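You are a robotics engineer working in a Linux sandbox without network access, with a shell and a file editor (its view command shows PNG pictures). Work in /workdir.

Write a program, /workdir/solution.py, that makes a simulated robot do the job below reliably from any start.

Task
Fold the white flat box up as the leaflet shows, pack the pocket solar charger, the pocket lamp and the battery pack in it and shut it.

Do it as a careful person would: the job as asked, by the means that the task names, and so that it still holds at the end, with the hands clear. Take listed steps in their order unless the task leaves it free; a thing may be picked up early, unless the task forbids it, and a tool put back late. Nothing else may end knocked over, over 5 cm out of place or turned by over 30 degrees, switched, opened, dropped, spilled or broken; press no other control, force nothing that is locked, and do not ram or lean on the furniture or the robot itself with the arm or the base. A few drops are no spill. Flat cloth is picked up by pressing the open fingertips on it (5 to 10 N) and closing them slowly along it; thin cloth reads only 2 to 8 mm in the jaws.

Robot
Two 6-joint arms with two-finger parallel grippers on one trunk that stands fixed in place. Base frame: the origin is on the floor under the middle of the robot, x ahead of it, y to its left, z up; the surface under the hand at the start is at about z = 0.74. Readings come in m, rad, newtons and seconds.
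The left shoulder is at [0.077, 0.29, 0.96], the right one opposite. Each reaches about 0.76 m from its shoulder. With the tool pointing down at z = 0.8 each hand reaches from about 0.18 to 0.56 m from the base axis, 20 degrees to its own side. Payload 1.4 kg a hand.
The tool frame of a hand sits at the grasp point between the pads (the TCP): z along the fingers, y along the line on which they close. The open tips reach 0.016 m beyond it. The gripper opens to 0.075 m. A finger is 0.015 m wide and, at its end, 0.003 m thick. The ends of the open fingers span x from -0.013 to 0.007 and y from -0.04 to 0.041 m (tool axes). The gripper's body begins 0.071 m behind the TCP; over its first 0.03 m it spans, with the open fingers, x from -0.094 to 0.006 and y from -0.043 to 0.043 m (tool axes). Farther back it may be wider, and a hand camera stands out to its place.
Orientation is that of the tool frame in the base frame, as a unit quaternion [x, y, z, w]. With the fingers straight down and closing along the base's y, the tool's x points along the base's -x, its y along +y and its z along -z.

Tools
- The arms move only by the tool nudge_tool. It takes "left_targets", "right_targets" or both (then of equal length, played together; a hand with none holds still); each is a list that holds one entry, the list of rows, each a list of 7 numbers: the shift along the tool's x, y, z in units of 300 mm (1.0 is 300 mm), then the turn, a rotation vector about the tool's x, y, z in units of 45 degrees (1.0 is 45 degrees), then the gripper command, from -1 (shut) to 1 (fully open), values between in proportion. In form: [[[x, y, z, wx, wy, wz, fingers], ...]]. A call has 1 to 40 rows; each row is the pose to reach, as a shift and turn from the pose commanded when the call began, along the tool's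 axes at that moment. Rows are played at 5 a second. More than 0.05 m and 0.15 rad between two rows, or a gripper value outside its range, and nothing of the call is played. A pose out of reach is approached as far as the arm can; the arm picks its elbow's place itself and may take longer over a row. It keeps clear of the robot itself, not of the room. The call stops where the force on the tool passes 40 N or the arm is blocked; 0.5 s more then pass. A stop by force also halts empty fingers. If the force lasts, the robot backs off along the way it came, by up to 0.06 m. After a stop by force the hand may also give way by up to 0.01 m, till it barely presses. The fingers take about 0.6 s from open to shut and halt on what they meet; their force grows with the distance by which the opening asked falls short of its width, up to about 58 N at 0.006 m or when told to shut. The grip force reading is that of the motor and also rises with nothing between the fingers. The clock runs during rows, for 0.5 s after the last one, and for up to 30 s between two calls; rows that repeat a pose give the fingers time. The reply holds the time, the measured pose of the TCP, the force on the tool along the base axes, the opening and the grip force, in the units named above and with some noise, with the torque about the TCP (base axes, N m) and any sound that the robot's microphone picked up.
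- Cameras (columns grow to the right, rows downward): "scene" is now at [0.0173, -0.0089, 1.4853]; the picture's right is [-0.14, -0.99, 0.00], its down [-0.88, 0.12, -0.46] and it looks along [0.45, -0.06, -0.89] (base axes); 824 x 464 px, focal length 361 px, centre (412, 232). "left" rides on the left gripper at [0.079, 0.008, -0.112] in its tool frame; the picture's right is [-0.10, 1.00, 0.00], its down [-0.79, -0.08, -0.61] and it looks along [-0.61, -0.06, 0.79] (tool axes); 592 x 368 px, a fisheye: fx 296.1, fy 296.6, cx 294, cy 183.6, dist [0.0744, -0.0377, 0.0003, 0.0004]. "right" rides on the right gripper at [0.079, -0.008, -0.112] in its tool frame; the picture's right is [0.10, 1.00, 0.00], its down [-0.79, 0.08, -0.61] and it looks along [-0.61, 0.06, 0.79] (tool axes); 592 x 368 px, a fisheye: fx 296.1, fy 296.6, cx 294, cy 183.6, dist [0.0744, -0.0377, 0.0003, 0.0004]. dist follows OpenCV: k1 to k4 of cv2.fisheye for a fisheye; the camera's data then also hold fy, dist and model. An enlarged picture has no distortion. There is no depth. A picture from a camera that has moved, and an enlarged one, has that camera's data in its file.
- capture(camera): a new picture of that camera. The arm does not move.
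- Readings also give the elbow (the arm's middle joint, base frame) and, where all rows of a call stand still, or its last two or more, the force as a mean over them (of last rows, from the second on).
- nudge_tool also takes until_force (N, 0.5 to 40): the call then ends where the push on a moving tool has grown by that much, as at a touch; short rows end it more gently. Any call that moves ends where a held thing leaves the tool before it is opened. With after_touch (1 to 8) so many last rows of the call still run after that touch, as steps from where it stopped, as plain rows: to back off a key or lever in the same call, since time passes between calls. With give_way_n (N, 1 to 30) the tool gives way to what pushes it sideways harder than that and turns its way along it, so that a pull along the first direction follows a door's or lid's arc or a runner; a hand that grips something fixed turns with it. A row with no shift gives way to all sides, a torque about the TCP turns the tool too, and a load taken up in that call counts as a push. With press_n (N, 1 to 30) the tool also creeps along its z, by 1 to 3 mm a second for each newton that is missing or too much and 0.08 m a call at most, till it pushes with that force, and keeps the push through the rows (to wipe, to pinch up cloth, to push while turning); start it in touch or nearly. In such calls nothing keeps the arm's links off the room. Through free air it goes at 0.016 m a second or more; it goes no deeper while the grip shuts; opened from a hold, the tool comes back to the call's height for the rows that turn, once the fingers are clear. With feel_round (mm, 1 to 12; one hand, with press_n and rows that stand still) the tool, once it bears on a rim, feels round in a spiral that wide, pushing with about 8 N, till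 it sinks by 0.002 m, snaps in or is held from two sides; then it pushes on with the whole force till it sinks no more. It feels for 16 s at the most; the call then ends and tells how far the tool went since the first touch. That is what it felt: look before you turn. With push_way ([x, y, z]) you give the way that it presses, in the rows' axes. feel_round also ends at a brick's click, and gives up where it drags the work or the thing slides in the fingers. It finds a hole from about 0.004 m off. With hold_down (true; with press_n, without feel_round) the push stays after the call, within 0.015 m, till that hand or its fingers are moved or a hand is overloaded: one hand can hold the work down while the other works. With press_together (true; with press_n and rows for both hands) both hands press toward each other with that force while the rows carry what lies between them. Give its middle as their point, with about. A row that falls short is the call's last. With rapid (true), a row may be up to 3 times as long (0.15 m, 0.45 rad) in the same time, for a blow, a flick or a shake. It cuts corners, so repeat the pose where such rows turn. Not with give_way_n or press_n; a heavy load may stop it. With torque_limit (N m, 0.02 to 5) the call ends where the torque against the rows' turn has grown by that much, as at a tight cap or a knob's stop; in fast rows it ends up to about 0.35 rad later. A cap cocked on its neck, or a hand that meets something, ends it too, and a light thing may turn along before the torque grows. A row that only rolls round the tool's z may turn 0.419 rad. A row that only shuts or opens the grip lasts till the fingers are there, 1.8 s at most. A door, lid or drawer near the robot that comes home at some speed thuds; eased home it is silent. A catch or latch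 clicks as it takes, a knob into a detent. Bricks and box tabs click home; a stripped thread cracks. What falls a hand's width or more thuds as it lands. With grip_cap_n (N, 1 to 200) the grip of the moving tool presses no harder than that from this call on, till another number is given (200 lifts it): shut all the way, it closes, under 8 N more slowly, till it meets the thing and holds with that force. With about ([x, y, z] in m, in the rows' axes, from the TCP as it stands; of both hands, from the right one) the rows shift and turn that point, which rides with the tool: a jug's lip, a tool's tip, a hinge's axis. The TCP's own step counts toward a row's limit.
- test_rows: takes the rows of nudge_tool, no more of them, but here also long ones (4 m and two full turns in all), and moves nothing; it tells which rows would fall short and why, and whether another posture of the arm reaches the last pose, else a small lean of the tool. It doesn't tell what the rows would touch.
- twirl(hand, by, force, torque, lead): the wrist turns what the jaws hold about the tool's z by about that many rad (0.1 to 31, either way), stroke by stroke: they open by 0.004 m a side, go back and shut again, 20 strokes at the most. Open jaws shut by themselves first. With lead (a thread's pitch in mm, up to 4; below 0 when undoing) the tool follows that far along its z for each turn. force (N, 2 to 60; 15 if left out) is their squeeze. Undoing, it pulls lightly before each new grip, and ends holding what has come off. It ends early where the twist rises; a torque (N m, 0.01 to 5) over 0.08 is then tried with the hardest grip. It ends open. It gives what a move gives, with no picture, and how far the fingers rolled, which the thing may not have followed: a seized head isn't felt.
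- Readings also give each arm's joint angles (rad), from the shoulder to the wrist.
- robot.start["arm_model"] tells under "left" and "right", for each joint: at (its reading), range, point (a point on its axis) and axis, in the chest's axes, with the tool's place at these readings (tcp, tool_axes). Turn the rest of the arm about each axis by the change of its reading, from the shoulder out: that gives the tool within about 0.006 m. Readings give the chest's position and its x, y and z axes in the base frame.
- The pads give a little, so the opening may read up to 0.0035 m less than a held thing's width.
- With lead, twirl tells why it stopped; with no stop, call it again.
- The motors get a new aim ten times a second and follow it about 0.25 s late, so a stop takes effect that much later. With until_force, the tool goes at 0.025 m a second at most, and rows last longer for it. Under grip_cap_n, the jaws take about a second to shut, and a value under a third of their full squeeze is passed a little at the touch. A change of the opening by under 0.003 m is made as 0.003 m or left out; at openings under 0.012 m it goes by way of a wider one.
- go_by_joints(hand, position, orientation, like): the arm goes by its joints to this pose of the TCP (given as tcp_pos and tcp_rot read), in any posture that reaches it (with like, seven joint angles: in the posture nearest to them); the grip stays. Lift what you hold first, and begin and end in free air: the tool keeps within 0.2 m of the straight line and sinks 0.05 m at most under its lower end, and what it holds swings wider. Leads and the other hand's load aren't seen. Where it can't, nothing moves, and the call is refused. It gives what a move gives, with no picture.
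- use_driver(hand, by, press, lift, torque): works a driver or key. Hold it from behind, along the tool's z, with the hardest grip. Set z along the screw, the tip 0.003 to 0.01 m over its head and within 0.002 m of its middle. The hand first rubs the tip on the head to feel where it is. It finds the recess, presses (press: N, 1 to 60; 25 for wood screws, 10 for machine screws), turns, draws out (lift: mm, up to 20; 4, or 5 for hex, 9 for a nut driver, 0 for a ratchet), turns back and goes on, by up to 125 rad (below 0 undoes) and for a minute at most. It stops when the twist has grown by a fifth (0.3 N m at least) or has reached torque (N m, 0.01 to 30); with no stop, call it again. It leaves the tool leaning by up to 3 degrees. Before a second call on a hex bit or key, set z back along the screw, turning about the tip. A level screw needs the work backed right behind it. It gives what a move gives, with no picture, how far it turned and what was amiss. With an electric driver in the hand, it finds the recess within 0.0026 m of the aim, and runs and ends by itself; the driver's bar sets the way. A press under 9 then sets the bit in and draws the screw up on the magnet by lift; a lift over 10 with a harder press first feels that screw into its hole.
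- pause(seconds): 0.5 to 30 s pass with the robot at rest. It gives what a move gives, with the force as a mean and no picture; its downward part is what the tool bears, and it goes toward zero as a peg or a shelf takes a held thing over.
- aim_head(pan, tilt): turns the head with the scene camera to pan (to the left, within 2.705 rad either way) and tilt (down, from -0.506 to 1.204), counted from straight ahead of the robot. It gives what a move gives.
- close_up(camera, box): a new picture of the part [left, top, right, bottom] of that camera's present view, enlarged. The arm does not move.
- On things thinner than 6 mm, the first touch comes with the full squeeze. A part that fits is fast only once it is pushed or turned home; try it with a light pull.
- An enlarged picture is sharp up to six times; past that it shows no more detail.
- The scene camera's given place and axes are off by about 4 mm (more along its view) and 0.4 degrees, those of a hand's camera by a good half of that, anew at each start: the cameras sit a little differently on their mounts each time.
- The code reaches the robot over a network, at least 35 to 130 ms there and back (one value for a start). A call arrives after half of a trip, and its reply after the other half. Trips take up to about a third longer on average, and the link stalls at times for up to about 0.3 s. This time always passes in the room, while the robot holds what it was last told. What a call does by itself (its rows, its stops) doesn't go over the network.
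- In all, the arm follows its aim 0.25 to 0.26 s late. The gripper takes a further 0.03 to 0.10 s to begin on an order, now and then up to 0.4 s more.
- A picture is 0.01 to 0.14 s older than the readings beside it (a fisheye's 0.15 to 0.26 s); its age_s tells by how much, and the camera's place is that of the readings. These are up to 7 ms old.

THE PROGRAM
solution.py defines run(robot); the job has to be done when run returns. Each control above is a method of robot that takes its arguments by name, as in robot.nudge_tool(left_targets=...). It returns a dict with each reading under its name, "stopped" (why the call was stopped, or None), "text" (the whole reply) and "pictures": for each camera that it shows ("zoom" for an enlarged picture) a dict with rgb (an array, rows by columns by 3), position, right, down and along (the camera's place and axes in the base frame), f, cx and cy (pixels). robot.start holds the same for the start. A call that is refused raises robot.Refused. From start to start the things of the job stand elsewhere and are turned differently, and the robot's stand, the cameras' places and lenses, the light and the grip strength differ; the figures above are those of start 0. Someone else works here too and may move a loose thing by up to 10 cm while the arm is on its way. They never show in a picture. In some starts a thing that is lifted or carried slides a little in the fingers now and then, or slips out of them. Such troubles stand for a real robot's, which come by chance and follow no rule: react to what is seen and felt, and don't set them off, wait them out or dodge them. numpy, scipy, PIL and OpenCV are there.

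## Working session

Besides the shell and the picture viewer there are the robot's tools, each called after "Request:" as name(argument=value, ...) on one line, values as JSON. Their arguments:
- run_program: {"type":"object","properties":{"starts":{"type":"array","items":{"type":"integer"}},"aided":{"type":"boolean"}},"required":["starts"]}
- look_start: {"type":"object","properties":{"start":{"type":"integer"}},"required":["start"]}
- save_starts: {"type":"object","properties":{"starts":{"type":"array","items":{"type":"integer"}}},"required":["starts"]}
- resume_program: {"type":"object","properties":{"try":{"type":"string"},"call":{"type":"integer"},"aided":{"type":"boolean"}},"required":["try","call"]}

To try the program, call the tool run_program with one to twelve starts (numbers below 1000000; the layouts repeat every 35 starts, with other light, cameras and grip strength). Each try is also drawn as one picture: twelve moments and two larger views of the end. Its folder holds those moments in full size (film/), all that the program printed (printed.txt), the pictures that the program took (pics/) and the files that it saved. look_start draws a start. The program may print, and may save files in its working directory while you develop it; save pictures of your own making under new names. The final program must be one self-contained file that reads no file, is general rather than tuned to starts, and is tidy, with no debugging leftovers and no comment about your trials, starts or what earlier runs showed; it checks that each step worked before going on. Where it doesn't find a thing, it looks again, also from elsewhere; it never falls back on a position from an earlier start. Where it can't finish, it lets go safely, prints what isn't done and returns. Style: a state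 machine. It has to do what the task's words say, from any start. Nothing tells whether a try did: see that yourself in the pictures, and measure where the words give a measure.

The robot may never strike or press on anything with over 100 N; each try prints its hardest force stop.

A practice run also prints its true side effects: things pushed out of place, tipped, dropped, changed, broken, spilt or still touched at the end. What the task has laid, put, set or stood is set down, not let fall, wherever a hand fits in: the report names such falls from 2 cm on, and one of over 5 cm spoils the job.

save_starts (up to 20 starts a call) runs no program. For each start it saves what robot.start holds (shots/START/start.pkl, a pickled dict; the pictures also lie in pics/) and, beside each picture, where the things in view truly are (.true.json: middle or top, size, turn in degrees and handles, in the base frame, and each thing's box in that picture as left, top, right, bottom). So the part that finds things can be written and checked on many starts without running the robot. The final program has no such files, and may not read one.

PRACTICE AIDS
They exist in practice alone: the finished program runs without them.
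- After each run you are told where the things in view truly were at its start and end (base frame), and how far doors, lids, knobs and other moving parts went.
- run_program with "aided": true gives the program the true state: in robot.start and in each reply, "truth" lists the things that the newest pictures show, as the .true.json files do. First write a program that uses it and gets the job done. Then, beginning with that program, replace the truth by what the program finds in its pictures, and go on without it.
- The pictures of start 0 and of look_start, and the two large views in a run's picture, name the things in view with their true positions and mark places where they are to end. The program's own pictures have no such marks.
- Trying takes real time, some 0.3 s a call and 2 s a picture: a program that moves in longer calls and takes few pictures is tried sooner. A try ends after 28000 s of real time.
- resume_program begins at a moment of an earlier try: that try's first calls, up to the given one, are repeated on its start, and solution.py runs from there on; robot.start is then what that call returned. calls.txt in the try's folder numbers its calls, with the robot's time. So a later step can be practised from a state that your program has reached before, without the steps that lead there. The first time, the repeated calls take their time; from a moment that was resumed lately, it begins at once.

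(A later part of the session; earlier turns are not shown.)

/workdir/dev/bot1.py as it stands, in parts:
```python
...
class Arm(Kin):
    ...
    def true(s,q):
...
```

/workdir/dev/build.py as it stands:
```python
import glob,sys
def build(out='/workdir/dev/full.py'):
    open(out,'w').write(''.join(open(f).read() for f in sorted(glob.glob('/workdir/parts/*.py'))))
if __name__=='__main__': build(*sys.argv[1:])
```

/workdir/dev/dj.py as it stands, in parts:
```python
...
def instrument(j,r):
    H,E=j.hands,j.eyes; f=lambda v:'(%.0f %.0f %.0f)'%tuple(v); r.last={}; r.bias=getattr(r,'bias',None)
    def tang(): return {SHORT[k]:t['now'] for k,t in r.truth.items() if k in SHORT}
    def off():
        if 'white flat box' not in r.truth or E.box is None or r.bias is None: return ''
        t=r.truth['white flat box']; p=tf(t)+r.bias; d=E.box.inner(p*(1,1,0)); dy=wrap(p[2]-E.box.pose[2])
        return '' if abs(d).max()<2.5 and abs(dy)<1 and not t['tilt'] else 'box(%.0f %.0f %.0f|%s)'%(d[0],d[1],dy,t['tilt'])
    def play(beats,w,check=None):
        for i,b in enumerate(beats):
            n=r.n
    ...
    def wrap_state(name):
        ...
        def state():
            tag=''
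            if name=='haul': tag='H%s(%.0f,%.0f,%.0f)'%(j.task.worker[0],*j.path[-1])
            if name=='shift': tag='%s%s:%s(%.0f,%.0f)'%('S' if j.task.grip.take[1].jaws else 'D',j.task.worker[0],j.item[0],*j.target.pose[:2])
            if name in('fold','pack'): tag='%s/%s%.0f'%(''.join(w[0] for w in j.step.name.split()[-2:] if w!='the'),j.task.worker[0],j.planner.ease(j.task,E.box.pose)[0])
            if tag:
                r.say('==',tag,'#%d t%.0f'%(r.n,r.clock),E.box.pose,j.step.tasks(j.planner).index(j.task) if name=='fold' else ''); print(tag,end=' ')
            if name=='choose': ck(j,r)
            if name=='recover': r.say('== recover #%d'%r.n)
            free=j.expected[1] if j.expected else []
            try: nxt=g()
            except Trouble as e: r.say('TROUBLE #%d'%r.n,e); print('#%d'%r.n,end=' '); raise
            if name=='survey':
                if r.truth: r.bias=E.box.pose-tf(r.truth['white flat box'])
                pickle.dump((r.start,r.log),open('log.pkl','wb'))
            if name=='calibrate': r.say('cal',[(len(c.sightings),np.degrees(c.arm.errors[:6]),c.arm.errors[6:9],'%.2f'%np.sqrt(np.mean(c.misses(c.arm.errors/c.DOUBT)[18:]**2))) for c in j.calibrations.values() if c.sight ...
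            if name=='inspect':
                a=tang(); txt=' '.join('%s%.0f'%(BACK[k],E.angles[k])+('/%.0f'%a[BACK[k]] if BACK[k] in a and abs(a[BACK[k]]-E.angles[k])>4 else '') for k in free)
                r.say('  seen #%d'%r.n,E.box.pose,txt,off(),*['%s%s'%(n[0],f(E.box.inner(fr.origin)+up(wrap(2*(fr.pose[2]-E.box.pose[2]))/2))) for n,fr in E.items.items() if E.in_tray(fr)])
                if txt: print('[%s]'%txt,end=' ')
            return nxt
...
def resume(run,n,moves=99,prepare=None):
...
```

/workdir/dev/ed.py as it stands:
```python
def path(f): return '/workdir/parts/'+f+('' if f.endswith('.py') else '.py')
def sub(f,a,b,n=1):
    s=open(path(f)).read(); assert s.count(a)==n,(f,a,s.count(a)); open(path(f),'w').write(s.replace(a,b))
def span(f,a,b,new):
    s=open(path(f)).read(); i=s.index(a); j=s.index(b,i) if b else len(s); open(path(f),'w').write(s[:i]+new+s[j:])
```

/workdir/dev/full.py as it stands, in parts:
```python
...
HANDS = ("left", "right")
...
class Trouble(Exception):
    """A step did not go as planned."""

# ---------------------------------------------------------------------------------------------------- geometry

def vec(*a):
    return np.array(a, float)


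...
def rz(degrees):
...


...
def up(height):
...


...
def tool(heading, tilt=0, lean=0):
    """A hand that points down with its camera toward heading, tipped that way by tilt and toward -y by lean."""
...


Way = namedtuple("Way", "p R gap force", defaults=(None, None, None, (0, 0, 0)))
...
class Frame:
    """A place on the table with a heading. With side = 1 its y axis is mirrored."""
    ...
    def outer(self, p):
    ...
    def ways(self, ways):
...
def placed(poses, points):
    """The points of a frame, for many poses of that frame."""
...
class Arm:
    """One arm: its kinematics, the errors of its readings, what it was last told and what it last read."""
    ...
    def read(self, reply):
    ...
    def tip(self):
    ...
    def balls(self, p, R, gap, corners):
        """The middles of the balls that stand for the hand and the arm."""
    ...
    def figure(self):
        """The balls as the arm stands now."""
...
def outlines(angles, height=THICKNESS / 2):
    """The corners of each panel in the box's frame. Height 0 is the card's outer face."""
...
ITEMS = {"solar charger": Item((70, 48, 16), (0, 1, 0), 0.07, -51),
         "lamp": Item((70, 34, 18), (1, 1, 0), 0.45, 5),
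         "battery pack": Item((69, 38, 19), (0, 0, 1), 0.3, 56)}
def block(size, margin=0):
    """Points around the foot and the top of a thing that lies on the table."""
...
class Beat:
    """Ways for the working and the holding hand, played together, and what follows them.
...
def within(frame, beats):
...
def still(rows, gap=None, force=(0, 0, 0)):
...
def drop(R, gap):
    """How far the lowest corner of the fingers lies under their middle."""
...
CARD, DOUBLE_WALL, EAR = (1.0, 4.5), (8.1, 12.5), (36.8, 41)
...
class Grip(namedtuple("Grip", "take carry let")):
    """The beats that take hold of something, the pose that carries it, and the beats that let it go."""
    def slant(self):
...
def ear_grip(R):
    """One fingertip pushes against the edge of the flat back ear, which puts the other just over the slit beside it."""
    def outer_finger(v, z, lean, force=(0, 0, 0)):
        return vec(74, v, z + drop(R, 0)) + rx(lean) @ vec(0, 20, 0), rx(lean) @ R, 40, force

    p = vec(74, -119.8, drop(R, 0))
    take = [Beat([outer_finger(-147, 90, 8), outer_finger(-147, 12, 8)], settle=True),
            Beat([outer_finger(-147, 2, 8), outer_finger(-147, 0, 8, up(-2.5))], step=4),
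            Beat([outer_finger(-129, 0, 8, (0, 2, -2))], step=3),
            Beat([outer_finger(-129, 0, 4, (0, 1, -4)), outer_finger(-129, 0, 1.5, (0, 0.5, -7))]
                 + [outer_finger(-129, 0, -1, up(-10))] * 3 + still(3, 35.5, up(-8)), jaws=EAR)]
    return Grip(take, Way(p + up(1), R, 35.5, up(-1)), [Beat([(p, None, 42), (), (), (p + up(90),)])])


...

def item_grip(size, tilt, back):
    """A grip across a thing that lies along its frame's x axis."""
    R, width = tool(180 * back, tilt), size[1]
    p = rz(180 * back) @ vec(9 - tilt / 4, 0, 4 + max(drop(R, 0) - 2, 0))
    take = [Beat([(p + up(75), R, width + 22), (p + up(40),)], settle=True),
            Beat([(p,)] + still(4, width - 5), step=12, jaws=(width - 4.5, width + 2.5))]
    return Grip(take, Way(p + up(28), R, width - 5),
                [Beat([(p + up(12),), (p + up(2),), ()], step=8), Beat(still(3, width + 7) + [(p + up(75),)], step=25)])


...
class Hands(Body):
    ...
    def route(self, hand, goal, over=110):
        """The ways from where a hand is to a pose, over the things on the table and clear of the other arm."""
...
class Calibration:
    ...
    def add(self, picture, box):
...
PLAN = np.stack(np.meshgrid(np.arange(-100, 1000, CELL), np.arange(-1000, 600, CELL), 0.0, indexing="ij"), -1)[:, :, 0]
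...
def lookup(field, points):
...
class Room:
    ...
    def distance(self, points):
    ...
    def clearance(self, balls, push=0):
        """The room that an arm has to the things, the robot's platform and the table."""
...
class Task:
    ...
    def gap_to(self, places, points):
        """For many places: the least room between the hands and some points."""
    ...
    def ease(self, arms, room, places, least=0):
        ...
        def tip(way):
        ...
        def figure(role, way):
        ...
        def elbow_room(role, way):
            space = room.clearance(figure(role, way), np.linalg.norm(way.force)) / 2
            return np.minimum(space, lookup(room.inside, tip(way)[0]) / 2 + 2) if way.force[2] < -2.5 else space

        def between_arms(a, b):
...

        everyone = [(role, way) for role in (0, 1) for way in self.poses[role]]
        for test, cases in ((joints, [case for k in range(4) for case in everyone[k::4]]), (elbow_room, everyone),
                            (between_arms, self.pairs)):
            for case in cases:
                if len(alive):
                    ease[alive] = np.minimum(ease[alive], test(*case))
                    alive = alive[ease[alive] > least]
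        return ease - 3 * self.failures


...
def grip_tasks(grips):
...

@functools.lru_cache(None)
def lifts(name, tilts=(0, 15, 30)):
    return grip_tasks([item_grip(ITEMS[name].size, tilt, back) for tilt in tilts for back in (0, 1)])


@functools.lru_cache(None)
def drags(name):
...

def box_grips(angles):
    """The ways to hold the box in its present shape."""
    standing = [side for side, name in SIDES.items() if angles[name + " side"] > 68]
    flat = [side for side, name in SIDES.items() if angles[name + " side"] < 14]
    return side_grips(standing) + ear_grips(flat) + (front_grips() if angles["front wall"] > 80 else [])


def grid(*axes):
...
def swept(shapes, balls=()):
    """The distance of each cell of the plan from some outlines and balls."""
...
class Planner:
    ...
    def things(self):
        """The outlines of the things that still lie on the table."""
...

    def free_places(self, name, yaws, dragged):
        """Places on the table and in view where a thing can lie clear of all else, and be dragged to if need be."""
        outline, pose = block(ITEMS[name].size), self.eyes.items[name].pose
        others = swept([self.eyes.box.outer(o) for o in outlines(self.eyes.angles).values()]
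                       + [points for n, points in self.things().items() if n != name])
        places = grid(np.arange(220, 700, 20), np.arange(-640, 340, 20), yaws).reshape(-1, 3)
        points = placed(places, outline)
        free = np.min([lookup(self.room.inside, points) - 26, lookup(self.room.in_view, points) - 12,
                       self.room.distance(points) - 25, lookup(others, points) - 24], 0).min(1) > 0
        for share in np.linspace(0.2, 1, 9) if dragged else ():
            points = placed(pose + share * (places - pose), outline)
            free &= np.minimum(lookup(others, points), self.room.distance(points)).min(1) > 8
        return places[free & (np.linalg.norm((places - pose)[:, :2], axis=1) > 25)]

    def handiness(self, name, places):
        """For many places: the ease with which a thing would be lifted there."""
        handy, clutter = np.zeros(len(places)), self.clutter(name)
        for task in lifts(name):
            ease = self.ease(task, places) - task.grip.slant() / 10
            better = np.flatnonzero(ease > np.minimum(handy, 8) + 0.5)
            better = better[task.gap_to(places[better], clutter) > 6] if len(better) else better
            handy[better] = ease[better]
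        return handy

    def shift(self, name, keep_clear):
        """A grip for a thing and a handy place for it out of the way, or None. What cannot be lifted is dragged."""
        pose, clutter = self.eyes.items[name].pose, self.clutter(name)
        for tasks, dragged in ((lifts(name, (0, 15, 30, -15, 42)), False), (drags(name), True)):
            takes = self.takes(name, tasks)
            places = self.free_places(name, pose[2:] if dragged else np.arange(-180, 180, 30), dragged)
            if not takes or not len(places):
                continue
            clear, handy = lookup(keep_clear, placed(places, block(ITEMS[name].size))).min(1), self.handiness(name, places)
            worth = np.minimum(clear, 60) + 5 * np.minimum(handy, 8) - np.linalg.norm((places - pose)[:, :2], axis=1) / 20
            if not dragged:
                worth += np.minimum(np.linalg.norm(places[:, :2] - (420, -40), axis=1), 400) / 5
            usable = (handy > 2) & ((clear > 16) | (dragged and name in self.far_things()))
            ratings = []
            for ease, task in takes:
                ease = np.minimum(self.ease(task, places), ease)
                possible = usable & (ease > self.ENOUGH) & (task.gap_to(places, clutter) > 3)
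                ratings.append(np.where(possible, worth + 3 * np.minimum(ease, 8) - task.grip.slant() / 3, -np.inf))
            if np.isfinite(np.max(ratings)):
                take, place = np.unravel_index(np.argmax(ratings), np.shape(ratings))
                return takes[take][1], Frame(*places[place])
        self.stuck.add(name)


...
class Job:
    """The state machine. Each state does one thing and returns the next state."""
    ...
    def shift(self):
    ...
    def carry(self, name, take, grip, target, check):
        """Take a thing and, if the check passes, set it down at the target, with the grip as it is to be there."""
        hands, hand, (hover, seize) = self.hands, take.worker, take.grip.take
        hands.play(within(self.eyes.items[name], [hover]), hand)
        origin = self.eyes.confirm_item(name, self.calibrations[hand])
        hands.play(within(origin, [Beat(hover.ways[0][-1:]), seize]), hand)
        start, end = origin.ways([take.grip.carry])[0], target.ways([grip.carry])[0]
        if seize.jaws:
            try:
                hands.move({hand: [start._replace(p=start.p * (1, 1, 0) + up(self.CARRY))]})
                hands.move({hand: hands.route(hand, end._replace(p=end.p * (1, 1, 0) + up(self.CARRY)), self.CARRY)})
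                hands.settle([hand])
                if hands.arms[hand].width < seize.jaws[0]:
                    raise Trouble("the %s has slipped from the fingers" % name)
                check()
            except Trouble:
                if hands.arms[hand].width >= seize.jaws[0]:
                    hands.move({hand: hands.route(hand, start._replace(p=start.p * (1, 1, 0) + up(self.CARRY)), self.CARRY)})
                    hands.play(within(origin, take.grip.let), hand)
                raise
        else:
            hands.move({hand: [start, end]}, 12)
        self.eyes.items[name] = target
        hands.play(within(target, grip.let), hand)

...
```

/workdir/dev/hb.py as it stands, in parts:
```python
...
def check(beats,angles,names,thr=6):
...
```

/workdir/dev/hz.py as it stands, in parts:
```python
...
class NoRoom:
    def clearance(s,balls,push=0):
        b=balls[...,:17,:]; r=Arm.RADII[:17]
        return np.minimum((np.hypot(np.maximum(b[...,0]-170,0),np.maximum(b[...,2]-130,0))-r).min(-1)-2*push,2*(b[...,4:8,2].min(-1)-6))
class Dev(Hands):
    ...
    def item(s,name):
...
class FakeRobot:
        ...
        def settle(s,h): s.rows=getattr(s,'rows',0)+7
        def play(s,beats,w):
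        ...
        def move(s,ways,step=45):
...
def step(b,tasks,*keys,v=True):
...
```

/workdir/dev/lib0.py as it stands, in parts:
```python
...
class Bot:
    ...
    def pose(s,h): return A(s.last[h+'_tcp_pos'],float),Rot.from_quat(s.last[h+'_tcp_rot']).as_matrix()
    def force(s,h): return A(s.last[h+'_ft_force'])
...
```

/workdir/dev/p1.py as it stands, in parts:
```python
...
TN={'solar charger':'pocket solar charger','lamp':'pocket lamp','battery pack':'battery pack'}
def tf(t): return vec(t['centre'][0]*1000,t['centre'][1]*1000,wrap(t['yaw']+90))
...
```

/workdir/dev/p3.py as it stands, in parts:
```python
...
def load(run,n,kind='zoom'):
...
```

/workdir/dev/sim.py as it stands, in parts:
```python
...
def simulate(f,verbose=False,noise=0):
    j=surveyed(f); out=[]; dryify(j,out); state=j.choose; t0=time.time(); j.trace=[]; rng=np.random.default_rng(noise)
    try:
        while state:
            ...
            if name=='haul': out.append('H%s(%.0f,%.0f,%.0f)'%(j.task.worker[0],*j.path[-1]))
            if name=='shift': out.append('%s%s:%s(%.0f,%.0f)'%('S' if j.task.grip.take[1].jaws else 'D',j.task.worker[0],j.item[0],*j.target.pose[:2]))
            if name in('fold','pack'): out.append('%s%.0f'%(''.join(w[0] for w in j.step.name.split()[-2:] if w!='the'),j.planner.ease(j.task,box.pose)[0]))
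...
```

```bash
cd /workdir/dev; cat > t0.py <<'EOF'
from ed import *
span('25_play','def item_grip','\n\n# ------','''def item_grip(size, tilt, back, skew=None):
    """A grip across a thing that lies along its frame's x axis. With a skew it is a stretch for the thing's near end."""
    width, slack = size[1], abs(skew or 0) * 0.8
    R = tool(180 * back + (skew or 0), tilt)
    u, z = (9 - tilt / 4, 4 + max(drop(R, 0) - 2, 0)) if skew is None else (10, 6 + drop(R, 0))
    p, wide = rz(180 * back) @ vec(u, (skew or 0) * -0.14, z), min(width + 22 + slack, 75)
    take = [Beat([(p + up(75), R, wide), (p + up(40),)], settle=True),
            Beat([(p,)] + still(4, width - 5), step=12, jaws=(width - 4.5, width + 2.5 + slack))]
    return Grip(take, Way(p + up(28), R, width - 5),
                [Beat([(p + up(12),), (p + up(z / 10 + 1 - 3 * (skew is not None)),), ()], step=8),
                 Beat(still(3, min(width + 7 + slack, 75)) + [(p + up(75),)], step=25)])
''')
sub('25_play','(p + up(z / 10 + 1 - 3 * (skew is not None)),)','(p + up(2 if skew is None else 0),)')
span('30_plan','@functools.lru_cache(None)\ndef lifts','def box_grips','''@functools.lru_cache(None)
def lifts(name, tilts=(0, 15, 30), skews=(None,)):
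    return grip_tasks([item_grip(ITEMS[name].size, *how) for how in itertools.product(tilts, (0, 1), skews)])


''')
span('30_plan','    def free_places(','    def handiness','''    def free_places(self, name):
        """Places on the table and in view where a thing can lie clear of all else."""
        others = swept([self.eyes.box.outer(o) for o in outlines(self.eyes.angles).values()]
                       + [points for n, points in self.things().items() if n != name])
        places = grid(np.arange(220, 700, 20), np.arange(-640, 340, 20), np.arange(-180, 180, 30)).reshape(-1, 3)
        points = placed(places, block(ITEMS[name].size))
        return places[np.min([lookup(self.room.inside, points) - 26, lookup(self.room.in_view, points) - 12,
                              self.room.distance(points) - 25, lookup(others, points) - 24], 0).min(1) > 0]

''')
span('30_plan','    def shift(self, name, keep_clear):','        self.stuck.add(name)','''    def shift(self, name, keep_clear):
        """A grip for a thing and a handy place for it out of the way, or None."""
        places, clutter = self.free_places(name), self.clutter(name)
        clear = lookup(keep_clear, placed(places, block(ITEMS[name].size))).min(1)
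        handy = self.handiness(name, places)
        far = np.linalg.norm(places[:, :2] - self.eyes.items[name].pose[:2], axis=1)
        worth = (np.minimum(clear, 60) + 5 * np.minimum(handy, 8) - far / 20
                 + np.minimum(np.linalg.norm(places[:, :2] - (420, -40), axis=1), 400) / 5)
        usable = (handy > 2) & (clear > 16)
        places, worth = places[usable], worth[usable]
        for tasks in (lifts(name, (0, 15, 30, -15, 42)), lifts(name, (36, 46, 53), (0, -14, 14)), lifts(name, (46, 53), (-27, 27))):
            takes, ratings = self.takes(name, tasks) if len(places) else [], []
            for ease, task in takes:
                ease = np.minimum(self.ease(task, places), ease)
                possible = (ease > self.ENOUGH) & (task.gap_to(places, clutter) > 3)
                ratings.append(np.where(possible, worth + 3 * np.minimum(ease, 8) - task.grip.slant() / 3, -np.inf))
            if np.isfinite(ratings).any():
                take, place = np.unravel_index(np.argmax(ratings), np.shape(ratings))
                return takes[take][1], Frame(*places[place])
''')
span('50_job','        if seize.jaws:\n','        self.eyes.items[name] = target','''        try:
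            hands.move({hand: [start]})
            hands.move({hand: hands.route(hand, end, self.CARRY)})
            hands.settle([hand])
            if hands.arms[hand].width < seize.jaws[0]:
                raise Trouble("the %s has slipped from the fingers" % name)
            check()
        except Trouble:
            if hands.arms[hand].width >= seize.jaws[0]:
                hands.move({hand: hands.route(hand, start, self.CARRY)})
                hands.play(within(origin, take.grip.let), hand)
            raise
''')
sub('50_job','''        start, end = origin.ways([take.grip.carry])[0], target.ways([grip.carry])[0]
''','''        start, end = (way._replace(p=way.p * (1, 1, 0) + up(self.CARRY))
                      for way in origin.ways([take.grip.carry]) + target.ways([grip.carry]))
''')
EOF
python3 t0.py; cd ..; python3 dev/build.py; cd dev; cat > t0.py <<'EOF'
from hz import *
import glob,json
from p1 import tf,TN
class R0(NoRoom): inside=np.ones(PLAN.shape[:2])*99
seen=set()
for d in sorted(glob.glob('/workdir/shots/*'),key=lambda d:int(d.split('/')[-1])):
    k=int(d.split('/')[-1])%35
    if k in seen: continue
    seen.add(k); st=pickle.load(open(d+'/start.pkl','rb')); arms={h:Arm(h,st) for h in HANDS}
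    T={t['name']:t for f in glob.glob(d+'/**/*.true.json',recursive=True) for t in (lambda x:x if isinstance(x,list) else x.get('things',x))(json.load(open(f)))}
    for n in ITEMS:
        if TN[n] not in T: print(k,n,'?'); continue
        p=tf(T[TN[n]]); e=[max(t.ease(arms,Room0:=R0(),p[None],-20)[0] for t in L) for L in (lifts(n),lifts(n,(0,15,30,-15,42)),lifts(n,(36,46,53),(0,-14,14)),lifts(n,(46,53),(-27,27)))]
        if e[0]<5: print(k,n,p,np.array(e))
print(len(seen))
EOF
sed -i 's/Room0:=R0()/R0()/' t0.py; sed -i 's/b\[...,4:8,2\].min(-1)-6/(b[...,2]-r)[...,4:13].min(-1)-3/' hz.py; python3 t0.py
```

```text
0 battery pack [571.  57.  58.] [-10.   10.1  19.4  19.7]
1 battery pack [634. 125. -68.] [-10.    1.3  16.1  20. ]
2 solar charger [ 282.   91. -179.] [ 1.8 20.  -2.7  4. ]
3 battery pack [615.  63. -67.] [-10.    6.4  18.4  20. ]
4 battery pack [ 690.  -32. -120.] [-10.  -10.    5.3   5.6]
7 battery pack [576. 119.  97.] [ 3.1 10.2 20.  20. ]
9 lamp [ 569.   28. -149.] [ 2. 18. 20. 20.]
9 battery pack [ 676.   20. -165.] [-10.  -10.    5.6   5.6]
10 battery pack [606.  47. -43.] [ 1.6 17.3 20.  20. ]
11 battery pack [617.  23.  69.] [-10.  -10.    9.8  13.1]
14 battery pack [638. 182.  52.] [-10.  -10.   10.8  17.8]
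16 solar charger [249.  91.   7.] [-3.5  8.9 -5.3  1.6]
20 solar charger [254. 185. -15.] [-3.5 11.  -8.5 10.8]
23 lamp [661.  19. 122.] [-10.  -10.    5.6   8.2]
24 battery pack [ 584.   58. -118.] [-10.    4.2  16.   17. ]
28 battery pack [548. 113.  64.] [-4.4  3.9 15.5 20. ]
30 battery pack [621. 169. 118.] [-0.8 12.1 20.  20. ]
32 battery pack [548.  43.  55.] [ 3.7 18.1 20.  20. ]
33 lamp [618.  10.  99.] [-10.  -10.    5.8  12.5]
33 battery pack [724.  93. -83.] [-10. -10. -10. -10.]
35
```

```bash
cd /workdir/dev; python3 - <<'EOF'
s=open('dj.py').read()
s=s.replace("""            if name=='shift': tag='%s%s:%s(%.0f,%.0f)'%('S' if j.task.grip.take[1].jaws else 'D',j.task.worker[0],j.item[0],*j.target.pose[:2])""",
"""            if name=='shift': tag='S%s%d:%s(%.0f,%.0f)'%(j.task.worker[0],j.task.grip.slant(),j.item[0],*j.target.pose[:2])""")
s=s.replace("""            if tag:
""","""            if tag:
                r.tags=getattr(r,'tags',[])+[name+(j.item if name=='shift' else '' if name=='haul' else j.step.name)]
                if len(r.tags)>4 and len(set(r.tags[-5:]))==1: print('LOOP'); return None
""")
open('dj.py','w').write(s)
s=open('sim.py').read()
s=s.replace("""'%s%s:%s(%.0f,%.0f)'%('S' if j.task.grip.take[1].jaws else 'D',j.task.worker[0],""","""'S%s%d:%s(%.0f,%.0f)'%(j.task.worker[0],j.task.grip.slant(),""")
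open('sim.py','w').write(s)
EOF
OMP_NUM_THREADS=1 timeout 570 python3 sim.py 3 4 9 11 | cut -c1-330; cd ..; cat > solution.py <<'EOF'
import sys; sys.path.insert(0,'/workdir/dev')
from dj import *
Job.MOST_TROUBLES=5
run=resume('126_start144',71)
EOF
python3 -c "import solution"
```

```text
3 ok 771s cpu37 Sl46:b(600,100) Hr(370,-226,11) rs16 Sr0:l(440,-560) Hr(370,-166,-79) Hr(430,-106,-159) ls11 re11 Sr15:s(360,-440) Hr(430,-26,121) le17 li7 rw12 Sl42:b(300,-280) Hr(430,-26,71) lw11 f20 sc20 l20 bp20 l20
4 ok 752s cpu29 Sr53:b(580,-540) Hr(454,-233,-151) ls11 Hr(434,-233,149) rs6 Hr(394,-213,-51) re5 Sr30:l(360,-500) Hr(494,-53,69) le7 li7 lw12 f18 Sr0:s(400,-440) Hr(414,-113,-71) rw7 sc20 l20 bp20 l9
9 ok 714s cpu25 Sr42:l(560,-560) Sr53:b(460,-560) Sr0:s(360,-520) Hr(458,-128,168) rs10 ls13 Hr(458,-108,138) le11 Hr(418,-28,-122) re17 li7 lw10 Hr(438,-108,-72) rw10 f17 sc20 l20 bp15 l10
11 ok 716s cpu23 Sr46:b(360,-440) rs10 Sr15:l(280,-420) Sr0:s(300,-520) Hr(425,-92,-37) ls11 re10 Hr(405,-72,63) le10 li7 lw12 f20 Hr(365,-52,33) rw10 sc20 l20 bp20 Hr(385,-52,53) l11
```

Request:
resume_program(try="126_start144", call=71, aided=true)

```text
start 144: the program crashed; ended at 102 s after 0 calls; force stops 0; side effects: none; picture: runs/129_start144/film.png
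truly, at the start (base frame, m): white flat box middle [0.452, -0.299, 0.741], turned 149.0 degrees; pocket solar charger middle [0.345, 0.033, 0.748], turned -172.0 degrees; white flat box inside top [0.451, -0.301, 0.743], turned 149.0 degrees; pocket lamp middle [0.5, -0.009, 0.749], turned -72.0 degrees; battery pack middle [0.69, -0.032, 0.749], turned 150.0 degrees; white flat box right side middle [0.35, -0.239, 0.741], turned to 0.0 degrees (shut 90.0, open 0.0); white flat box right back ear middle [0.31, -0.306, 0.741], turned to 0.0 degrees (shut 90.0, open 0.0); white flat box right front ear middle [0.391, -0.168, 0.741], turned to -0.0 degrees (shut 90.0, open 0.0); white flat box right lid wing middle [0.28, -0.378, 0.741], turned to 0.0 degrees (shut 90.0, open 0.0); white flat box back wall middle [0.412, -0.368, 0.741], turned to -0.0 degrees (shut 90.0, open 0.0); white flat box front wall middle [0.493, -0.231, 0.741], turned to -0.0 degrees (shut 90.0, open 0.0); white flat box lid middle [0.374, -0.431, 0.741], turned to -0.0 degrees (shut 90.0, open 0.0); white flat box wall top middle [0.506, -0.209, 0.741], turned to -0.0 degrees (shut 90.0, open 0.0); white flat box inner wall middle [0.519, -0.187, 0.741], turned to -0.0 degrees (shut 90.0, open 0.0); white flat box lid flap middle [0.338, -0.491, 0.741], turned to 0.0 degrees (shut 90.0, open 0.0); white flat box left side middle [0.555, -0.36, 0.741], turned to 0.0 degrees (shut 90.0, open 0.0)
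truly, at the end (base frame, m): white flat box middle [0.452, -0.299, 0.741], turned 149.0 degrees; pocket solar charger middle [0.345, 0.033, 0.748], turned -172.0 degrees; white flat box inside top [0.451, -0.301, 0.743], turned 149.0 degrees; pocket lamp middle [0.5, -0.009, 0.749], turned -72.0 degrees; battery pack middle [0.69, -0.032, 0.749], turned 150.0 degrees; white flat box lid flap middle [0.338, -0.491, 0.741], turned to 0.0 degrees (shut 90.0, open 0.0); white flat box right lid wing middle [0.28, -0.378, 0.741], turned to 0.0 degrees (shut 90.0, open 0.0); white flat box lid middle [0.374, -0.431, 0.741], turned to -0.0 degrees (shut 90.0, open 0.0); white flat box right back ear middle [0.31, -0.306, 0.741], turned to 0.0 degrees (shut 90.0, open 0.0); white flat box back wall middle [0.412, -0.368, 0.741], turned to -0.0 degrees (shut 90.0, open 0.0); white flat box left lid wing middle [0.466, -0.489, 0.741], turned to 0.0 degrees (shut 90.0, open 0.0); white flat box right side middle [0.35, -0.239, 0.741], turned to 0.0 degrees (shut 90.0, open 0.0); white flat box left back ear middle [0.514, -0.428, 0.741], turned to 0.0 degrees (shut 90.0, open 0.0); white flat box left side middle [0.555, -0.36, 0.741], turned to 0.0 degrees (shut 90.0, open 0.0); white flat box right front ear middle [0.391, -0.168, 0.741], turned to -0.0 degrees (shut 90.0, open 0.0); white flat box front wall middle [0.493, -0.231, 0.741], turned to -0.0 degrees (shut 90.0, open 0.0)
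truly, parts that move: white flat box right side turns from 90 (shut) to 0 (open) degrees: 0 at the start, 0 to 0 on the way, 0 at the end; white flat box right back ear turns from 90 (shut) to 0 (open) degrees: 0 at the start, 0 to 0 on the way, 0 at the end; white flat box right front ear turns from 90 (shut) to 0 (open) degrees: -0 at the start, -0 to -0 on the way, -0 at the end; white flat box right lid wing turns from 90 (shut) to 0 (open) degrees: 0 at the start, 0 to 0 on the way, 0 at the end; white flat box back wall turns from 90 (shut) to 0 (open) degrees: -0 at the start, -0 to -0 on the way, -0 at the end; white flat box front wall turns from 90 (shut) to 0 (open) degrees: -0 at the start, -0 to -0 on the way, -0 at the end; white flat box lid turns from 90 (shut) to 0 (open) degrees: -0 at the start, -0 to -0 on the way, -0 at the end; white flat box wall top turns from 90 (shut) to 0 (open) degrees: -0 at the start, -0 to -0 on the way, -0 at the end
Traceback (most recent call last):
  File "/workdir/dev/dj.py", line 97, in f
    b=r.bias; instrument(j,r); j.survey=lambda:j.choose; j.run(); print('t%.0f'%r.clock)
                                                         ~~~~~^^
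  File "/workdir/dev/full.py", line 1916, in run
    state = state()
  File "/workdir/dev/dj.py", line 54, in state
    r.tags=getattr(r,'tags',[])+[name+(j.item if name=='shift' else '' if name=='haul' else j.step.name)]
           ~~~~~~~~~~~~~~~~~~~~^~~~~~~~~~~~~~~~~~~~~~~~~~~~~~~~~~~~~~~~~~~~~~~~~~~~~~~~~~~~~~~~~~~~~~~~~~
TypeError: unsupported operand type(s) for +: 'function' and 'list'
```

```bash
cd /workdir/dev; sed -i "s/r.tags=getattr(r,'tags',\[\])+/r.tags=r.__dict__.get('tags',[])+/; s/r.bias=getattr(r,'bias',None)/r.bias=r.__dict__.get('bias')/" dj.py; grep -n "r.tags=\|r.bias=r" dj.py | cut -c1-120
```

```text
23:    H,E=j.hands,j.eyes; f=lambda v:'(%.0f %.0f %.0f)'%tuple(v); r.last={}; r.bias=r.__dict__.get('bias')
54:                r.tags=r.__dict__.get('tags',[])+[name+(j.item if name=='shift' else '' if name=='haul' else j.step.n
```

Request:
resume_program(try="126_start144", call=71, aided=true)

```text
start 144: the program ran to its end; ended at 231 s after 68 calls; force stops 0; side effects: none; picture: runs/130_start144/film.png
truly, at the start (base frame, m): white flat box middle [0.452, -0.299, 0.741], turned 149.0 degrees; pocket solar charger middle [0.345, 0.033, 0.748], turned -172.0 degrees; white flat box inside top [0.451, -0.301, 0.743], turned 149.0 degrees; pocket lamp middle [0.5, -0.009, 0.749], turned -72.0 degrees; battery pack middle [0.69, -0.032, 0.749], turned 150.0 degrees; white flat box right side middle [0.35, -0.239, 0.741], turned to 0.0 degrees (shut 90.0, open 0.0); white flat box right back ear middle [0.31, -0.306, 0.741], turned to 0.0 degrees (shut 90.0, open 0.0); white flat box right front ear middle [0.391, -0.168, 0.741], turned to -0.0 degrees (shut 90.0, open 0.0); white flat box right lid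 wing middle [0.28, -0.378, 0.741], turned to 0.0 degrees (shut 90.0, open 0.0); white flat box back wall middle [0.412, -0.368, 0.741], turned to -0.0 degrees (shut 90.0, open 0.0); white flat box front wall middle [0.493, -0.231, 0.741], turned to -0.0 degrees (shut 90.0, open 0.0); white flat box lid middle [0.374, -0.431, 0.741], turned to -0.0 degrees (shut 90.0, open 0.0); white flat box wall top middle [0.506, -0.209, 0.741], turned to -0.0 degrees (shut 90.0, open 0.0); white flat box inner wall middle [0.519, -0.187, 0.741], turned to -0.0 degrees (shut 90.0, open 0.0); white flat box lid flap middle [0.338, -0.491, 0.741], turned to 0.0 degrees (shut 90.0, open 0.0); white flat box left side middle [0.555, -0.36, 0.741], turned to 0.0 degrees (shut 90.0, open 0.0)
truly, at the end (base frame, m): white flat box middle [0.478, -0.312, 0.742], turned 154.0 degrees; pocket solar charger middle [0.345, 0.033, 0.748], turned -172.0 degrees; white flat box inside top [0.477, -0.314, 0.743], turned 154.0 degrees; pocket lamp middle [0.5, -0.009, 0.749], turned -72.0 degrees; battery pack middle [0.566, -0.559, 0.749], turned 17.0 degrees; white flat box right lid wing middle [0.312, -0.405, 0.742], turned to 0.1 degrees (shut 90.0, open 0.0); white flat box lid flap middle [0.381, -0.513, 0.742], turned to -0.0 degrees (shut 90.0, open 0.0); white flat box right back ear middle [0.336, -0.331, 0.742], turned to 0.0 degrees (shut 90.0, open 0.0); white flat box lid middle [0.411, -0.45, 0.742], turned to 0.0 degrees (shut 90.0, open 0.0); white flat box back wall middle [0.443, -0.383, 0.741], turned to 0.0 degrees (shut 90.0, open 0.0); white flat box right side middle [0.37, -0.26, 0.742], turned to 0.0 degrees (shut 90.0, open 0.0); white flat box left lid wing middle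 [0.507, -0.499, 0.742], turned to 0.0 degrees (shut 90.0, open 0.0); white flat box left back ear middle [0.551, -0.435, 0.742], turned to 0.0 degrees (shut 90.0, open 0.0); white flat box right front ear middle [0.406, -0.187, 0.742], turned to 0.0 degrees (shut 90.0, open 0.0); white flat box front wall middle [0.512, -0.241, 0.742], turned to -0.0 degrees (shut 90.0, open 0.0); white flat box left side middle [0.585, -0.364, 0.742], turned to 0.0 degrees (shut 90.0, open 0.0)
truly, parts that move: white flat box right side turns from 90 (shut) to 0 (open) degrees: 0 at the start, 0 to 0.1 on the way, 0 at the end; white flat box right back ear turns from 90 (shut) to 0 (open) degrees: 0 at the start, 0 to 0 on the way, 0 at the end; white flat box right front ear turns from 90 (shut) to 0 (open) degrees: -0 at the start, -0 to -0 on the way, 0 at the end; white flat box right lid wing turns from 90 (shut) to 0 (open) degrees: 0 at the start, 0 to 0.1 on the way, 0.1 at the end; white flat box back wall turns from 90 (shut) to 0 (open) degrees: -0 at the start, -0 to 0.1 on the way, 0 at the end; white flat box front wall turns from 90 (shut) to 0 (open) degrees: -0 at the start, -0 to -0 on the way, -0 at the end; white flat box lid turns from 90 (shut) to 0 (open) degrees: -0 at the start, -0 to 0.1 on the way, 0 at the end; white flat box wall top turns from 90 (shut) to 0 (open) degrees: -0 at the start, -0 to -0 on the way, 0 at the end
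Sr53:b(560,-560) Hr(445,-244,-161) #95 While in 'haul': the right jaws read 35.2 mm.
Hr(456,-230,-159) #108 While in 'haul': the right jaws read 35.2 mm.
Hr(456,-230,-159) #121 While in 'haul': the right jaws read 35.2 mm.
Hr(449,-236,-157) #134 While in 'haul': the right jaws read 35.2 mm.
LOOP
Not done: fold up the right side; fold up the left side; turn in the right ears; turn in the left ears; roll the front wall over and lock it; bend up the right wing; bend up the left wing; bend up the flap; pack the solar charger; pack the lamp; pack the battery pack; shut the lid.
t230
```

```bash
cd /workdir; cat runs/130_start144/trace.txt | cut -c1-170 | head -48; ls runs/130_start144/film
```

```text
== Sr53:b(560,-560) #71 t102 [ 445.  -303.5 -121.2] 
  0 #75 r(-340 70 51) F(2 -2 -0) w71.8  
  confirm battery pack [6.8 5.8 1.5]
  0 #77 r(-346 74 50) F(-3 2 0) w71.8  
  1 #78 r(-347 75 13) F(1 0 -2) w37.3  
  0 #83 r(157 224 16) F(-1 -0 1) w37.3  
  1 #84 r(157 225 93) F(-1 -3 0) w56.4  
  agree #86 0.94
  seen #87 [ 445.  -303.5 -121.2]  
== Hr(445,-244,-161) #87 t130 [ 445.  -303.5 -121.2] 
  agree #92 0.94
  0 #92 r(75 -128 15) F(1 1 0) w40.3  
  1 #93 r(77 -134 1) F(-0 0 -1) w40.3  
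  2 #94 r(74 -103 4) F(0 1 0) w40.5  box(-1 14 3|0)
  3 #95 r(76 -108 0) F(1 1 -5) w35.2  box(0 13 3|0)
TROUBLE #95 the right jaws read 35.2 mm
== recover #95
  agree #99 0.94
  seen #100 [ 456.5 -310.  -118.7]  
== Hr(456,-230,-159) #100 t155 [ 456.5 -310.  -118.7] 
  agree #105 0.91
  0 #105 r(75 -130 15) F(0 1 0) w40.3  
  1 #106 r(76 -132 3) F(-0 1 -1) w40.3  
  2 #107 r(72 -98 8) F(1 1 -0) w40.3  
  3 #108 r(76 -107 1) F(0 1 -2) w35.2  
TROUBLE #108 the right jaws read 35.2 mm
== recover #108
  agree #112 0.94
  seen #113 [ 456.5 -309.5 -118.7]  
== Hr(456,-230,-159) #113 t180 [ 456.5 -309.5 -118.7] 
  agree #118 0.90
  0 #118 r(75 -129 15) F(0 1 0) w40.3  
  1 #119 r(76 -133 1) F(1 0 -1) w40.3  
  2 #120 r(73 -100 5) F(-1 0 -0) w40.3  box(-1 14 2|0)
  3 #121 r(73 -103 0) F(0 -0 -6) w35.2  box(-1 14 2|0)
TROUBLE #121 the right jaws read 35.2 mm
== recover #121
  agree #125 0.94
  seen #126 [ 469.  -315.5 -116.7]  
== Hr(449,-236,-157) #126 t205 [ 469.  -315.5 -116.7] 
  agree #131 0.92
  0 #131 r(74 -128 15) F(-0 -0 1) w40.3  
  1 #132 r(74 -131 2) F(1 -0 -0) w40.3  
  2 #133 r(71 -96 7) F(0 0 1) w40.3  box(-0 3 0|0)
  3 #134 r(72 -104 0) F(-0 1 -6) w35.2  box(-0 3 0|0)
TROUBLE #134 the right jaws read 35.2 mm
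== recover #134
  agree #138 0.93
00_102s.png
01_108s.png
02_120s.png
03_130s.png
04_138s.png
05_147s.png
06_164s.png
07_173s.png
08_188s.png
09_198s.png
10_225s.png
11_231s.png
```

```bash
cd /workdir/dev; cat > t0.py <<'EOF'
from ed import *
sub('20_skills','''outer_finger(-147, 0, 8, up(-2.5))], step=4),
            Beat([outer_finger(-129, 0, 8, (0, 2, -2))], step=3),
            Beat([outer_finger(-129, 0, 4, (0, 1, -4)), outer_finger(-129, 0, 1.5, (0, 0.5, -7))]
                 + [outer_finger(-129, 0, -1, up(-10))] * 3 + still(3, 35.5, up(-8)), jaws=EAR)]''',
'''outer_finger(-147, 0, 8, up(-3))], step=4),
            Beat([outer_finger(-131, 0, 8, (0, 1.8, -2.5))], step=3),
            Beat([outer_finger(-130, 0, 4, (0, 1.8, -4)), outer_finger(-129, 0, 1.5, (0, 1.8, -7))]
                 + [outer_finger(-129, 0, -1, (0, 1.5, -10))] * 3 + still(3, 35.5, up(-8)), jaws=EAR)]''')
sub('30_plan','''            space = room.clearance(figure(role, way), np.linalg.norm(way.force)) / 2
            return np.minimum(space, lookup(room.inside, tip(way)[0]) / 2 + 2) if way.force[2] < -2.5 else space
''','''            balls = figure(role, way)
            space = room.clearance(balls, np.linalg.norm(way.force))
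            return (np.minimum(space, lookup(room.inside, balls[:, :2]).min(1) - 3) if way.force[2] < -2.5 else space) / 2
''')
sub('30_plan','return ease - 3 * self.failures','return ease - 4 * self.failures')
EOF
python3 t0.py; cd ..; python3 dev/build.py; cd dev; OMP_NUM_THREADS=1 timeout 570 python3 sim.py | cut -c1-130
```

```text
0 ok 734s cpu24 Sr42:b(460,-440) rs16 Hr(496,-78,-73) Sr15:l(280,-420) Hl(416,-58,-133) ls12 re17 Sr0:s(360,-440) Hr(416,2,127) le
1 ok 777s cpu27 Sl42:b(620,200) Sr15:s(300,-420) Hl(420,-28,-17) rs10 ls18 Hl(420,-8,-27) re10 Sl15:l(320,200) Hl(420,-48,63) le12
2 ok 678s cpu26 Sl15:s(260,180) Hl(472,-54,160) rs20 ls8 Hr(452,-74,130) le16 Hr(412,-34,-110) re8 li7 f7 Hr(332,6,-40) rw16 lw10 
3 ok 771s cpu36 Sl46:b(600,100) Hr(370,-226,11) rs16 Sr0:l(440,-560) Hr(370,-166,-79) Hr(430,-106,-159) ls11 re11 Sr15:s(360,-440)
4 ok 729s cpu25 Sr53:b(580,-540) Hr(454,-233,-151) ls11 Hr(434,-233,149) rs6 Hr(394,-213,-51) re5 Sr30:l(360,-500) Hr(494,-53,69) 
5 ok 755s cpu30 Hl(401,-77,-5) rs9 Sr30:l(440,-440) Hl(421,-37,-25) ls17 re7 Sl30:b(620,200) Hr(441,-57,65) le11 li7 f20 Sl0:s(300
6 ok 714s cpu24 Hr(435,-39,-170) ls9 Hl(455,-59,-180) rs7 Hr(435,-59,-150) re13 Sr15:s(280,-420) Hr(375,-119,110) !roomr-3 le6 li7
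7 ok 662s cpu21 Hr(454,-88,177) rs10 ls17 Hr(434,-88,-153) re16 Hr(394,-168,117) le8 li7 rw16 Hr(394,-148,67) lw14 Sl42:l(300,-280
8 ok 710s cpu32 Hr(396,-52,-6) rs13 ls10 Hr(416,-112,24) le14 Hl(416,-32,-26) re9 Sl0:s(440,200) Sl42:b(640,200) Hr(416,-112,64) l
9 ok 714s cpu19 Sr42:l(560,-560) Sr53:b(460,-560) Sr0:s(360,-520) Hr(458,-128,168) rs10 ls13 Hr(458,-108,138) le11 Hr(418,-28,-122
10 ok 702s cpu20 Sl42:b(600,100) Hr(445,-158,-179) ls9 Hl(545,-138,161) rs6 Hr(465,-98,-149) re13 Sr0:s(300,-500) Hr(365,-178,111)
11 ok 716s cpu21 Sr46:b(360,-440) rs10 Sr15:l(280,-420) Sr0:s(300,-520) Hr(425,-92,-37) ls11 re10 Hr(405,-72,63) le10 li7 lw12 f20
12 ok 664s cpu28 Hr(474,-112,161) rs11 ls10 Hr(434,-112,131) le15 Hr(454,-32,-69) re10 li7 rw10 Hr(354,-112,51) lw12 f20 l13 bp20 
```

```bash
cd /workdir; sed -i "s/resume('126_start144',71)/resume('130_start144',87)/" solution.py; ls runs/130_start144/ck; sed -n '87,88p' runs/130_start144/calls.txt; python3 -c "import solution"
```

```text
100.pkl
113.pkl
126.pkl
139.pkl
71.pkl
87.pkl
room.pkl
87 129.9 s close_up
88 138.5 s nudge_tool
```

Request:
resume_program(try="130_start144", call=87, aided=true)

```text
start 144: the program ran to its end; ended at 1049 s after 407 calls; force stops 0; side effects: none; picture: runs/131_start144/film.png
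truly, at the start (base frame, m): white flat box middle [0.452, -0.299, 0.741], turned 149.0 degrees; pocket solar charger middle [0.345, 0.033, 0.748], turned -172.0 degrees; white flat box inside top [0.451, -0.301, 0.743], turned 149.0 degrees; pocket lamp middle [0.5, -0.009, 0.749], turned -72.0 degrees; battery pack middle [0.69, -0.032, 0.749], turned 150.0 degrees; white flat box right side middle [0.35, -0.239, 0.741], turned to 0.0 degrees (shut 90.0, open 0.0); white flat box right back ear middle [0.31, -0.306, 0.741], turned to 0.0 degrees (shut 90.0, open 0.0); white flat box right front ear middle [0.391, -0.168, 0.741], turned to -0.0 degrees (shut 90.0, open 0.0); white flat box right lid wing middle [0.28, -0.378, 0.741], turned to 0.0 degrees (shut 90.0, open 0.0); white flat box back wall middle [0.412, -0.368, 0.741], turned to -0.0 degrees (shut 90.0, open 0.0); white flat box front wall middle [0.493, -0.231, 0.741], turned to -0.0 degrees (shut 90.0, open 0.0); white flat box lid middle [0.374, -0.431, 0.741], turned to -0.0 degrees (shut 90.0, open 0.0); white flat box wall top middle [0.506, -0.209, 0.741], turned to -0.0 degrees (shut 90.0, open 0.0); white flat box inner wall middle [0.519, -0.187, 0.741], turned to -0.0 degrees (shut 90.0, open 0.0); white flat box lid flap middle [0.338, -0.491, 0.741], turned to 0.0 degrees (shut 90.0, open 0.0); white flat box left side middle [0.555, -0.36, 0.741], turned to 0.0 degrees (shut 90.0, open 0.0)
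truly, at the end (base frame, m): white flat box middle [0.435, 0.013, 0.742], turned -152.0 degrees; pocket solar charger middle [0.368, -0.517, 0.748], turned 61.0 degrees; white flat box inside top [0.436, 0.011, 0.743], turned -152.0 degrees; pocket lamp middle [0.488, -0.575, 0.749], turned -119.0 degrees; battery pack middle [0.566, -0.559, 0.749], turned 17.0 degrees; white flat box right lid wing middle [0.415, -0.176, 0.742], turned to 0.2 degrees (shut 90.0, open 0.0); white flat box inner wall middle [0.379, 0.117, 0.772], turned to 40.6 degrees (shut 90.0, open 0.0); white flat box wall top middle [0.386, 0.104, 0.753], turned to 3.1 degrees (shut 90.0, open 0.0); white flat box lid flap middle [0.542, -0.183, 0.742], turned to 0.1 degrees (shut 90.0, open 0.0)
truly, parts that move: white flat box right side turns from 90 (shut) to 0 (open) degrees: 0 at the start, 0 to 141.8 on the way, 82.5 at the end; white flat box right back ear turns from 90 (shut) to 0 (open) degrees: 0 at the start, -15.3 to 151.6 on the way, 86.8 at the end; white flat box right front ear turns from 90 (shut) to 0 (open) degrees: -0 at the start, -15.3 to 151.4 on the way, 86.6 at the end; white flat box right lid wing turns from 90 (shut) to 0 (open) degrees: 0 at the start, 0 to 0.3 on the way, 0.2 at the end; white flat box back wall turns from 90 (shut) to 0 (open) degrees: -0 at the start, -1.5 to 1 on the way, -0.5 at the end; white flat box front wall turns from 90 (shut) to 0 (open) degrees: -0 at the start, -0.2 to 89.9 on the way, 13.5 at the end; white flat box lid turns from 90 (shut) to 0 (open) degrees: -0 at the start, -0.3 to 0.6 on the way, -0.2 at the end; white flat box wall top turns from 90 (shut) to 0 (open) degrees: -0 at the start, -0.4 to 15.2 on the way,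 3.1 at the end
Hr(445,-244,-161) ls/r11 [ls81] Sr15:l(480,-580) Sr0:s(360,-520) Hr(406,-138,138) rs/l18 [rs82] le/r10 [lfe89 lbe87] Hr(418,-6,-63) re/r16 [rfe87 rbe89] li/l4 [fw38 wt19/3 iw10/40] Hl(428,4,-63) li/l7 [fw15 wt24/2 iw8/34] li/l7 [fw15 wt27/3 iw10/40] li/l6 [fw12 wt30/2 iw11/40] li/l7 [fw12 wt30/3 iw9/41] Not done: roll the front wall over and lock it; bend up the right wing; bend up the left wing; bend up the flap; pack the solar charger; pack the lamp; pack the battery pack; shut the lid.
t1049
```

```bash
cd /workdir; awk '/== li/{c++} c==1||c==2' runs/131_start144/trace.txt | cut -c1-175 | awk '!/^  (1[5-9]|2[0-6]) /' | head -52
```

```text
== li/l4 #262 t511 [423.   -9.5 -62.5] 6
  agree #267 0.96
  0 #267 r(20 -97 59) F(0 1 -0) w36.1  
  1 #268 r(19 -95 28) F(-0 -0 -1) w2.1 rs 89 
  2 #272 l(-178 -16 18) F(-2 0 1) w0.0 r(20 -97 68) F(0 -1 0) w2.1 rs 80 box(-0 -3 0|10)
  3 #273 l(-142 -12 1) F(1 -0 1) w0.0 r(22 -96 68) F(1 0 1) w2.1  box(1 -2 0|10)
  4 #274 l(-143 -11 1) F(2 0 0) w0.0 r(22 -97 28) F(-1 1 -1) w2.1 rs 91 fw 7 wt 4 iw 3 box(2 -2 0|1)
  5 #275 l(-143 -11 1) F(1 -0 -0) w0.0 r(21 -95 95) F(0 0 1) w36.1 rs 82 fw 2 box(6 -2 0|2)
  6 #276 l(-142 -11 1) F(0 1 -0) w0.0 r(15 -9 12) F(1 0 0) w0.0  box(6 -1 0|1)
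  7 #277 l(-142 -11 1) F(1 1 1) w0.0 r(15 -10 -3) F(-3 -2 -20) w0.0 fw 4 box(7 -2 0|0)
  8 #278 l(-53 -3 83) F(3 1 0) w0.0 r(15 -10 -3) F(-3 -2 -20) w0.0 fw 83 wt 7 iw 6 box(7 -2 0|0)
  9 #279 l(-66 4 78) F(0 0 1) w44.4 r(15 -10 -3) F(-3 -2 -20) w0.0 fw 62 wt 2 iw 1 box(7 -2 0|0)
  10 #280 l(-87 -13 13) F(0 -0 0) w44.4 r(15 -10 -3) F(-3 -2 -19) w0.0 fw 42 box(6 -1 0|0)
  11 #281 l(-56 -7 9) F(2 -0 -5) w43.9 r(15 -10 -3) F(-2 -2 -18) w0.0 fw 68 wt 5 iw 4 box(6 -1 0|0)
  12 #282 l(-58 -7 8) F(2 0 -4) w43.7 r(15 -10 -3) F(-4 -2 -19) w0.0  box(6 -1 0|0)
  13 #283 l(-59 -7 10) F(2 1 -7) w15.6 r(15 -10 -3) F(-4 -1 -19) w0.0 fw 72 wt 8 iw 8 box(6 -1 0|0)
  14 #284 l(-56 -3 12) F(2 0 -18) w9.4 r(15 -10 -3) F(-3 -1 -18) w0.0 fw 78 wt 6 iw 4 box(6 -1 0|0)
   STOP 285 stopped in row 11 (left hand): the held thing left the tool; the commanded pose is now the
   STOP 292 stopped in row 11 (left hand): the held thing left the tool; the commanded pose is now the
   STOP 295 stopped in row 11 (left hand): the held thing left the tool; the commanded pose is now the
  27 #301 l(-53 0 74) F(1 -0 -0) w23.5 fw 57 box(38 -5 -1|2)
  28 #302 l(-32 5 73) F(-2 1 -8) w1.8 fw 51 wt 15 iw 19 box(28 68 49|0)
  29 #303 l(-43 -6 42) F(1 2 -2) w1.8 fw 26 wt 8 iw 73 box(26 67 49|16)
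  30 #304 l(-42 -3 94) F(-0 -0 1) w1.8 fw 41 wt 3 iw 40 box(19 63 49|5)
  agree #306 0.56
  agree #308 0.61
  agree #310 0.61
  agree #313 0.62
  agree #316 0.63
  agree #319 0.95
  seen #320 [488.5   3.5 -13. ] fw38 wt19/3 iw10/40 box(-3 -1 1|0)
== Hl(428,4,-63) #320 t639 [488.5   3.5 -13. ] 
  agree #325 0.95
  0 #325 l(-1 98 56) F(-0 -0 0) w35.7  box(-3 -1 1|0)
  1 #326 l(1 98 30) F(-1 1 -0) w2.1 ls 90 box(-3 0 -0|0)
  0 #328 l(1 100 102) F(0 2 1) w36.1 ls 81 
  agree #330 0.92
  seen #331 [432.    5.  -62.3]  
== li/l7 #331 t667 [432.    5.  -62.3] 6
  agree #336 0.91
  0 #336 l(-178 -16 19) F(0 0 0) w0.0  
  1 #340 l(-178 -16 19) F(-0 1 1) w0.0 r(8 -15 9) F(1 0 1) w0.0  
  2 #341 l(-178 -16 19) F(-0 1 -0) w0.0 r(9 -14 -3) F(-3 -2 -17) w0.0  
  3 #342 l(-45 4 93) F(1 1 -1) w0.0 r(9 -14 -3) F(-2 -1 -17) w0.0 fw 48 iw 42 
  4 #343 l(-64 6 82) F(-1 -0 0) w44.4 r(9 -14 -3) F(-3 -1 -18) w0.0 fw 43 
  5 #344 l(-78 -8 19) F(0 -0 -2) w44.4 r(9 -14 -3) F(-3 -1 -18) w0.0 fw 17 wt 1 iw 34 
  6 #345 l(-59 -5 1) F(2 0 -2) w44.4 r(9 -14 -3) F(-2 -1 -17) w0.0 fw 4 
  7 #346 l(-58 -3 2) F(-1 -2 -1) w44.4 r(9 -14 -3) F(-3 -1 -17) w0.0  
  8 #347 l(-59 -2 2) F(1 0 -1) w14.5 r(9 -14 -3) F(-3 -1 -17) w0.0 fw 11 
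  9 #348 l(-62 -0 -1) F(-0 -0 -14) w9.2 r(8 -14 -3) F(-3 -1 -18) w0.0 fw 2 
  10 #349 l(-62 -0 -1) F(0 1 -13) w8.7 r(8 -14 -3) F(-3 -2 -17) w0.0  
  11 #350 l(-61 1 -1) F(-0 0 -12) w7.4 r(8 -14 -3) F(-3 -1 -18) w0.0  
```

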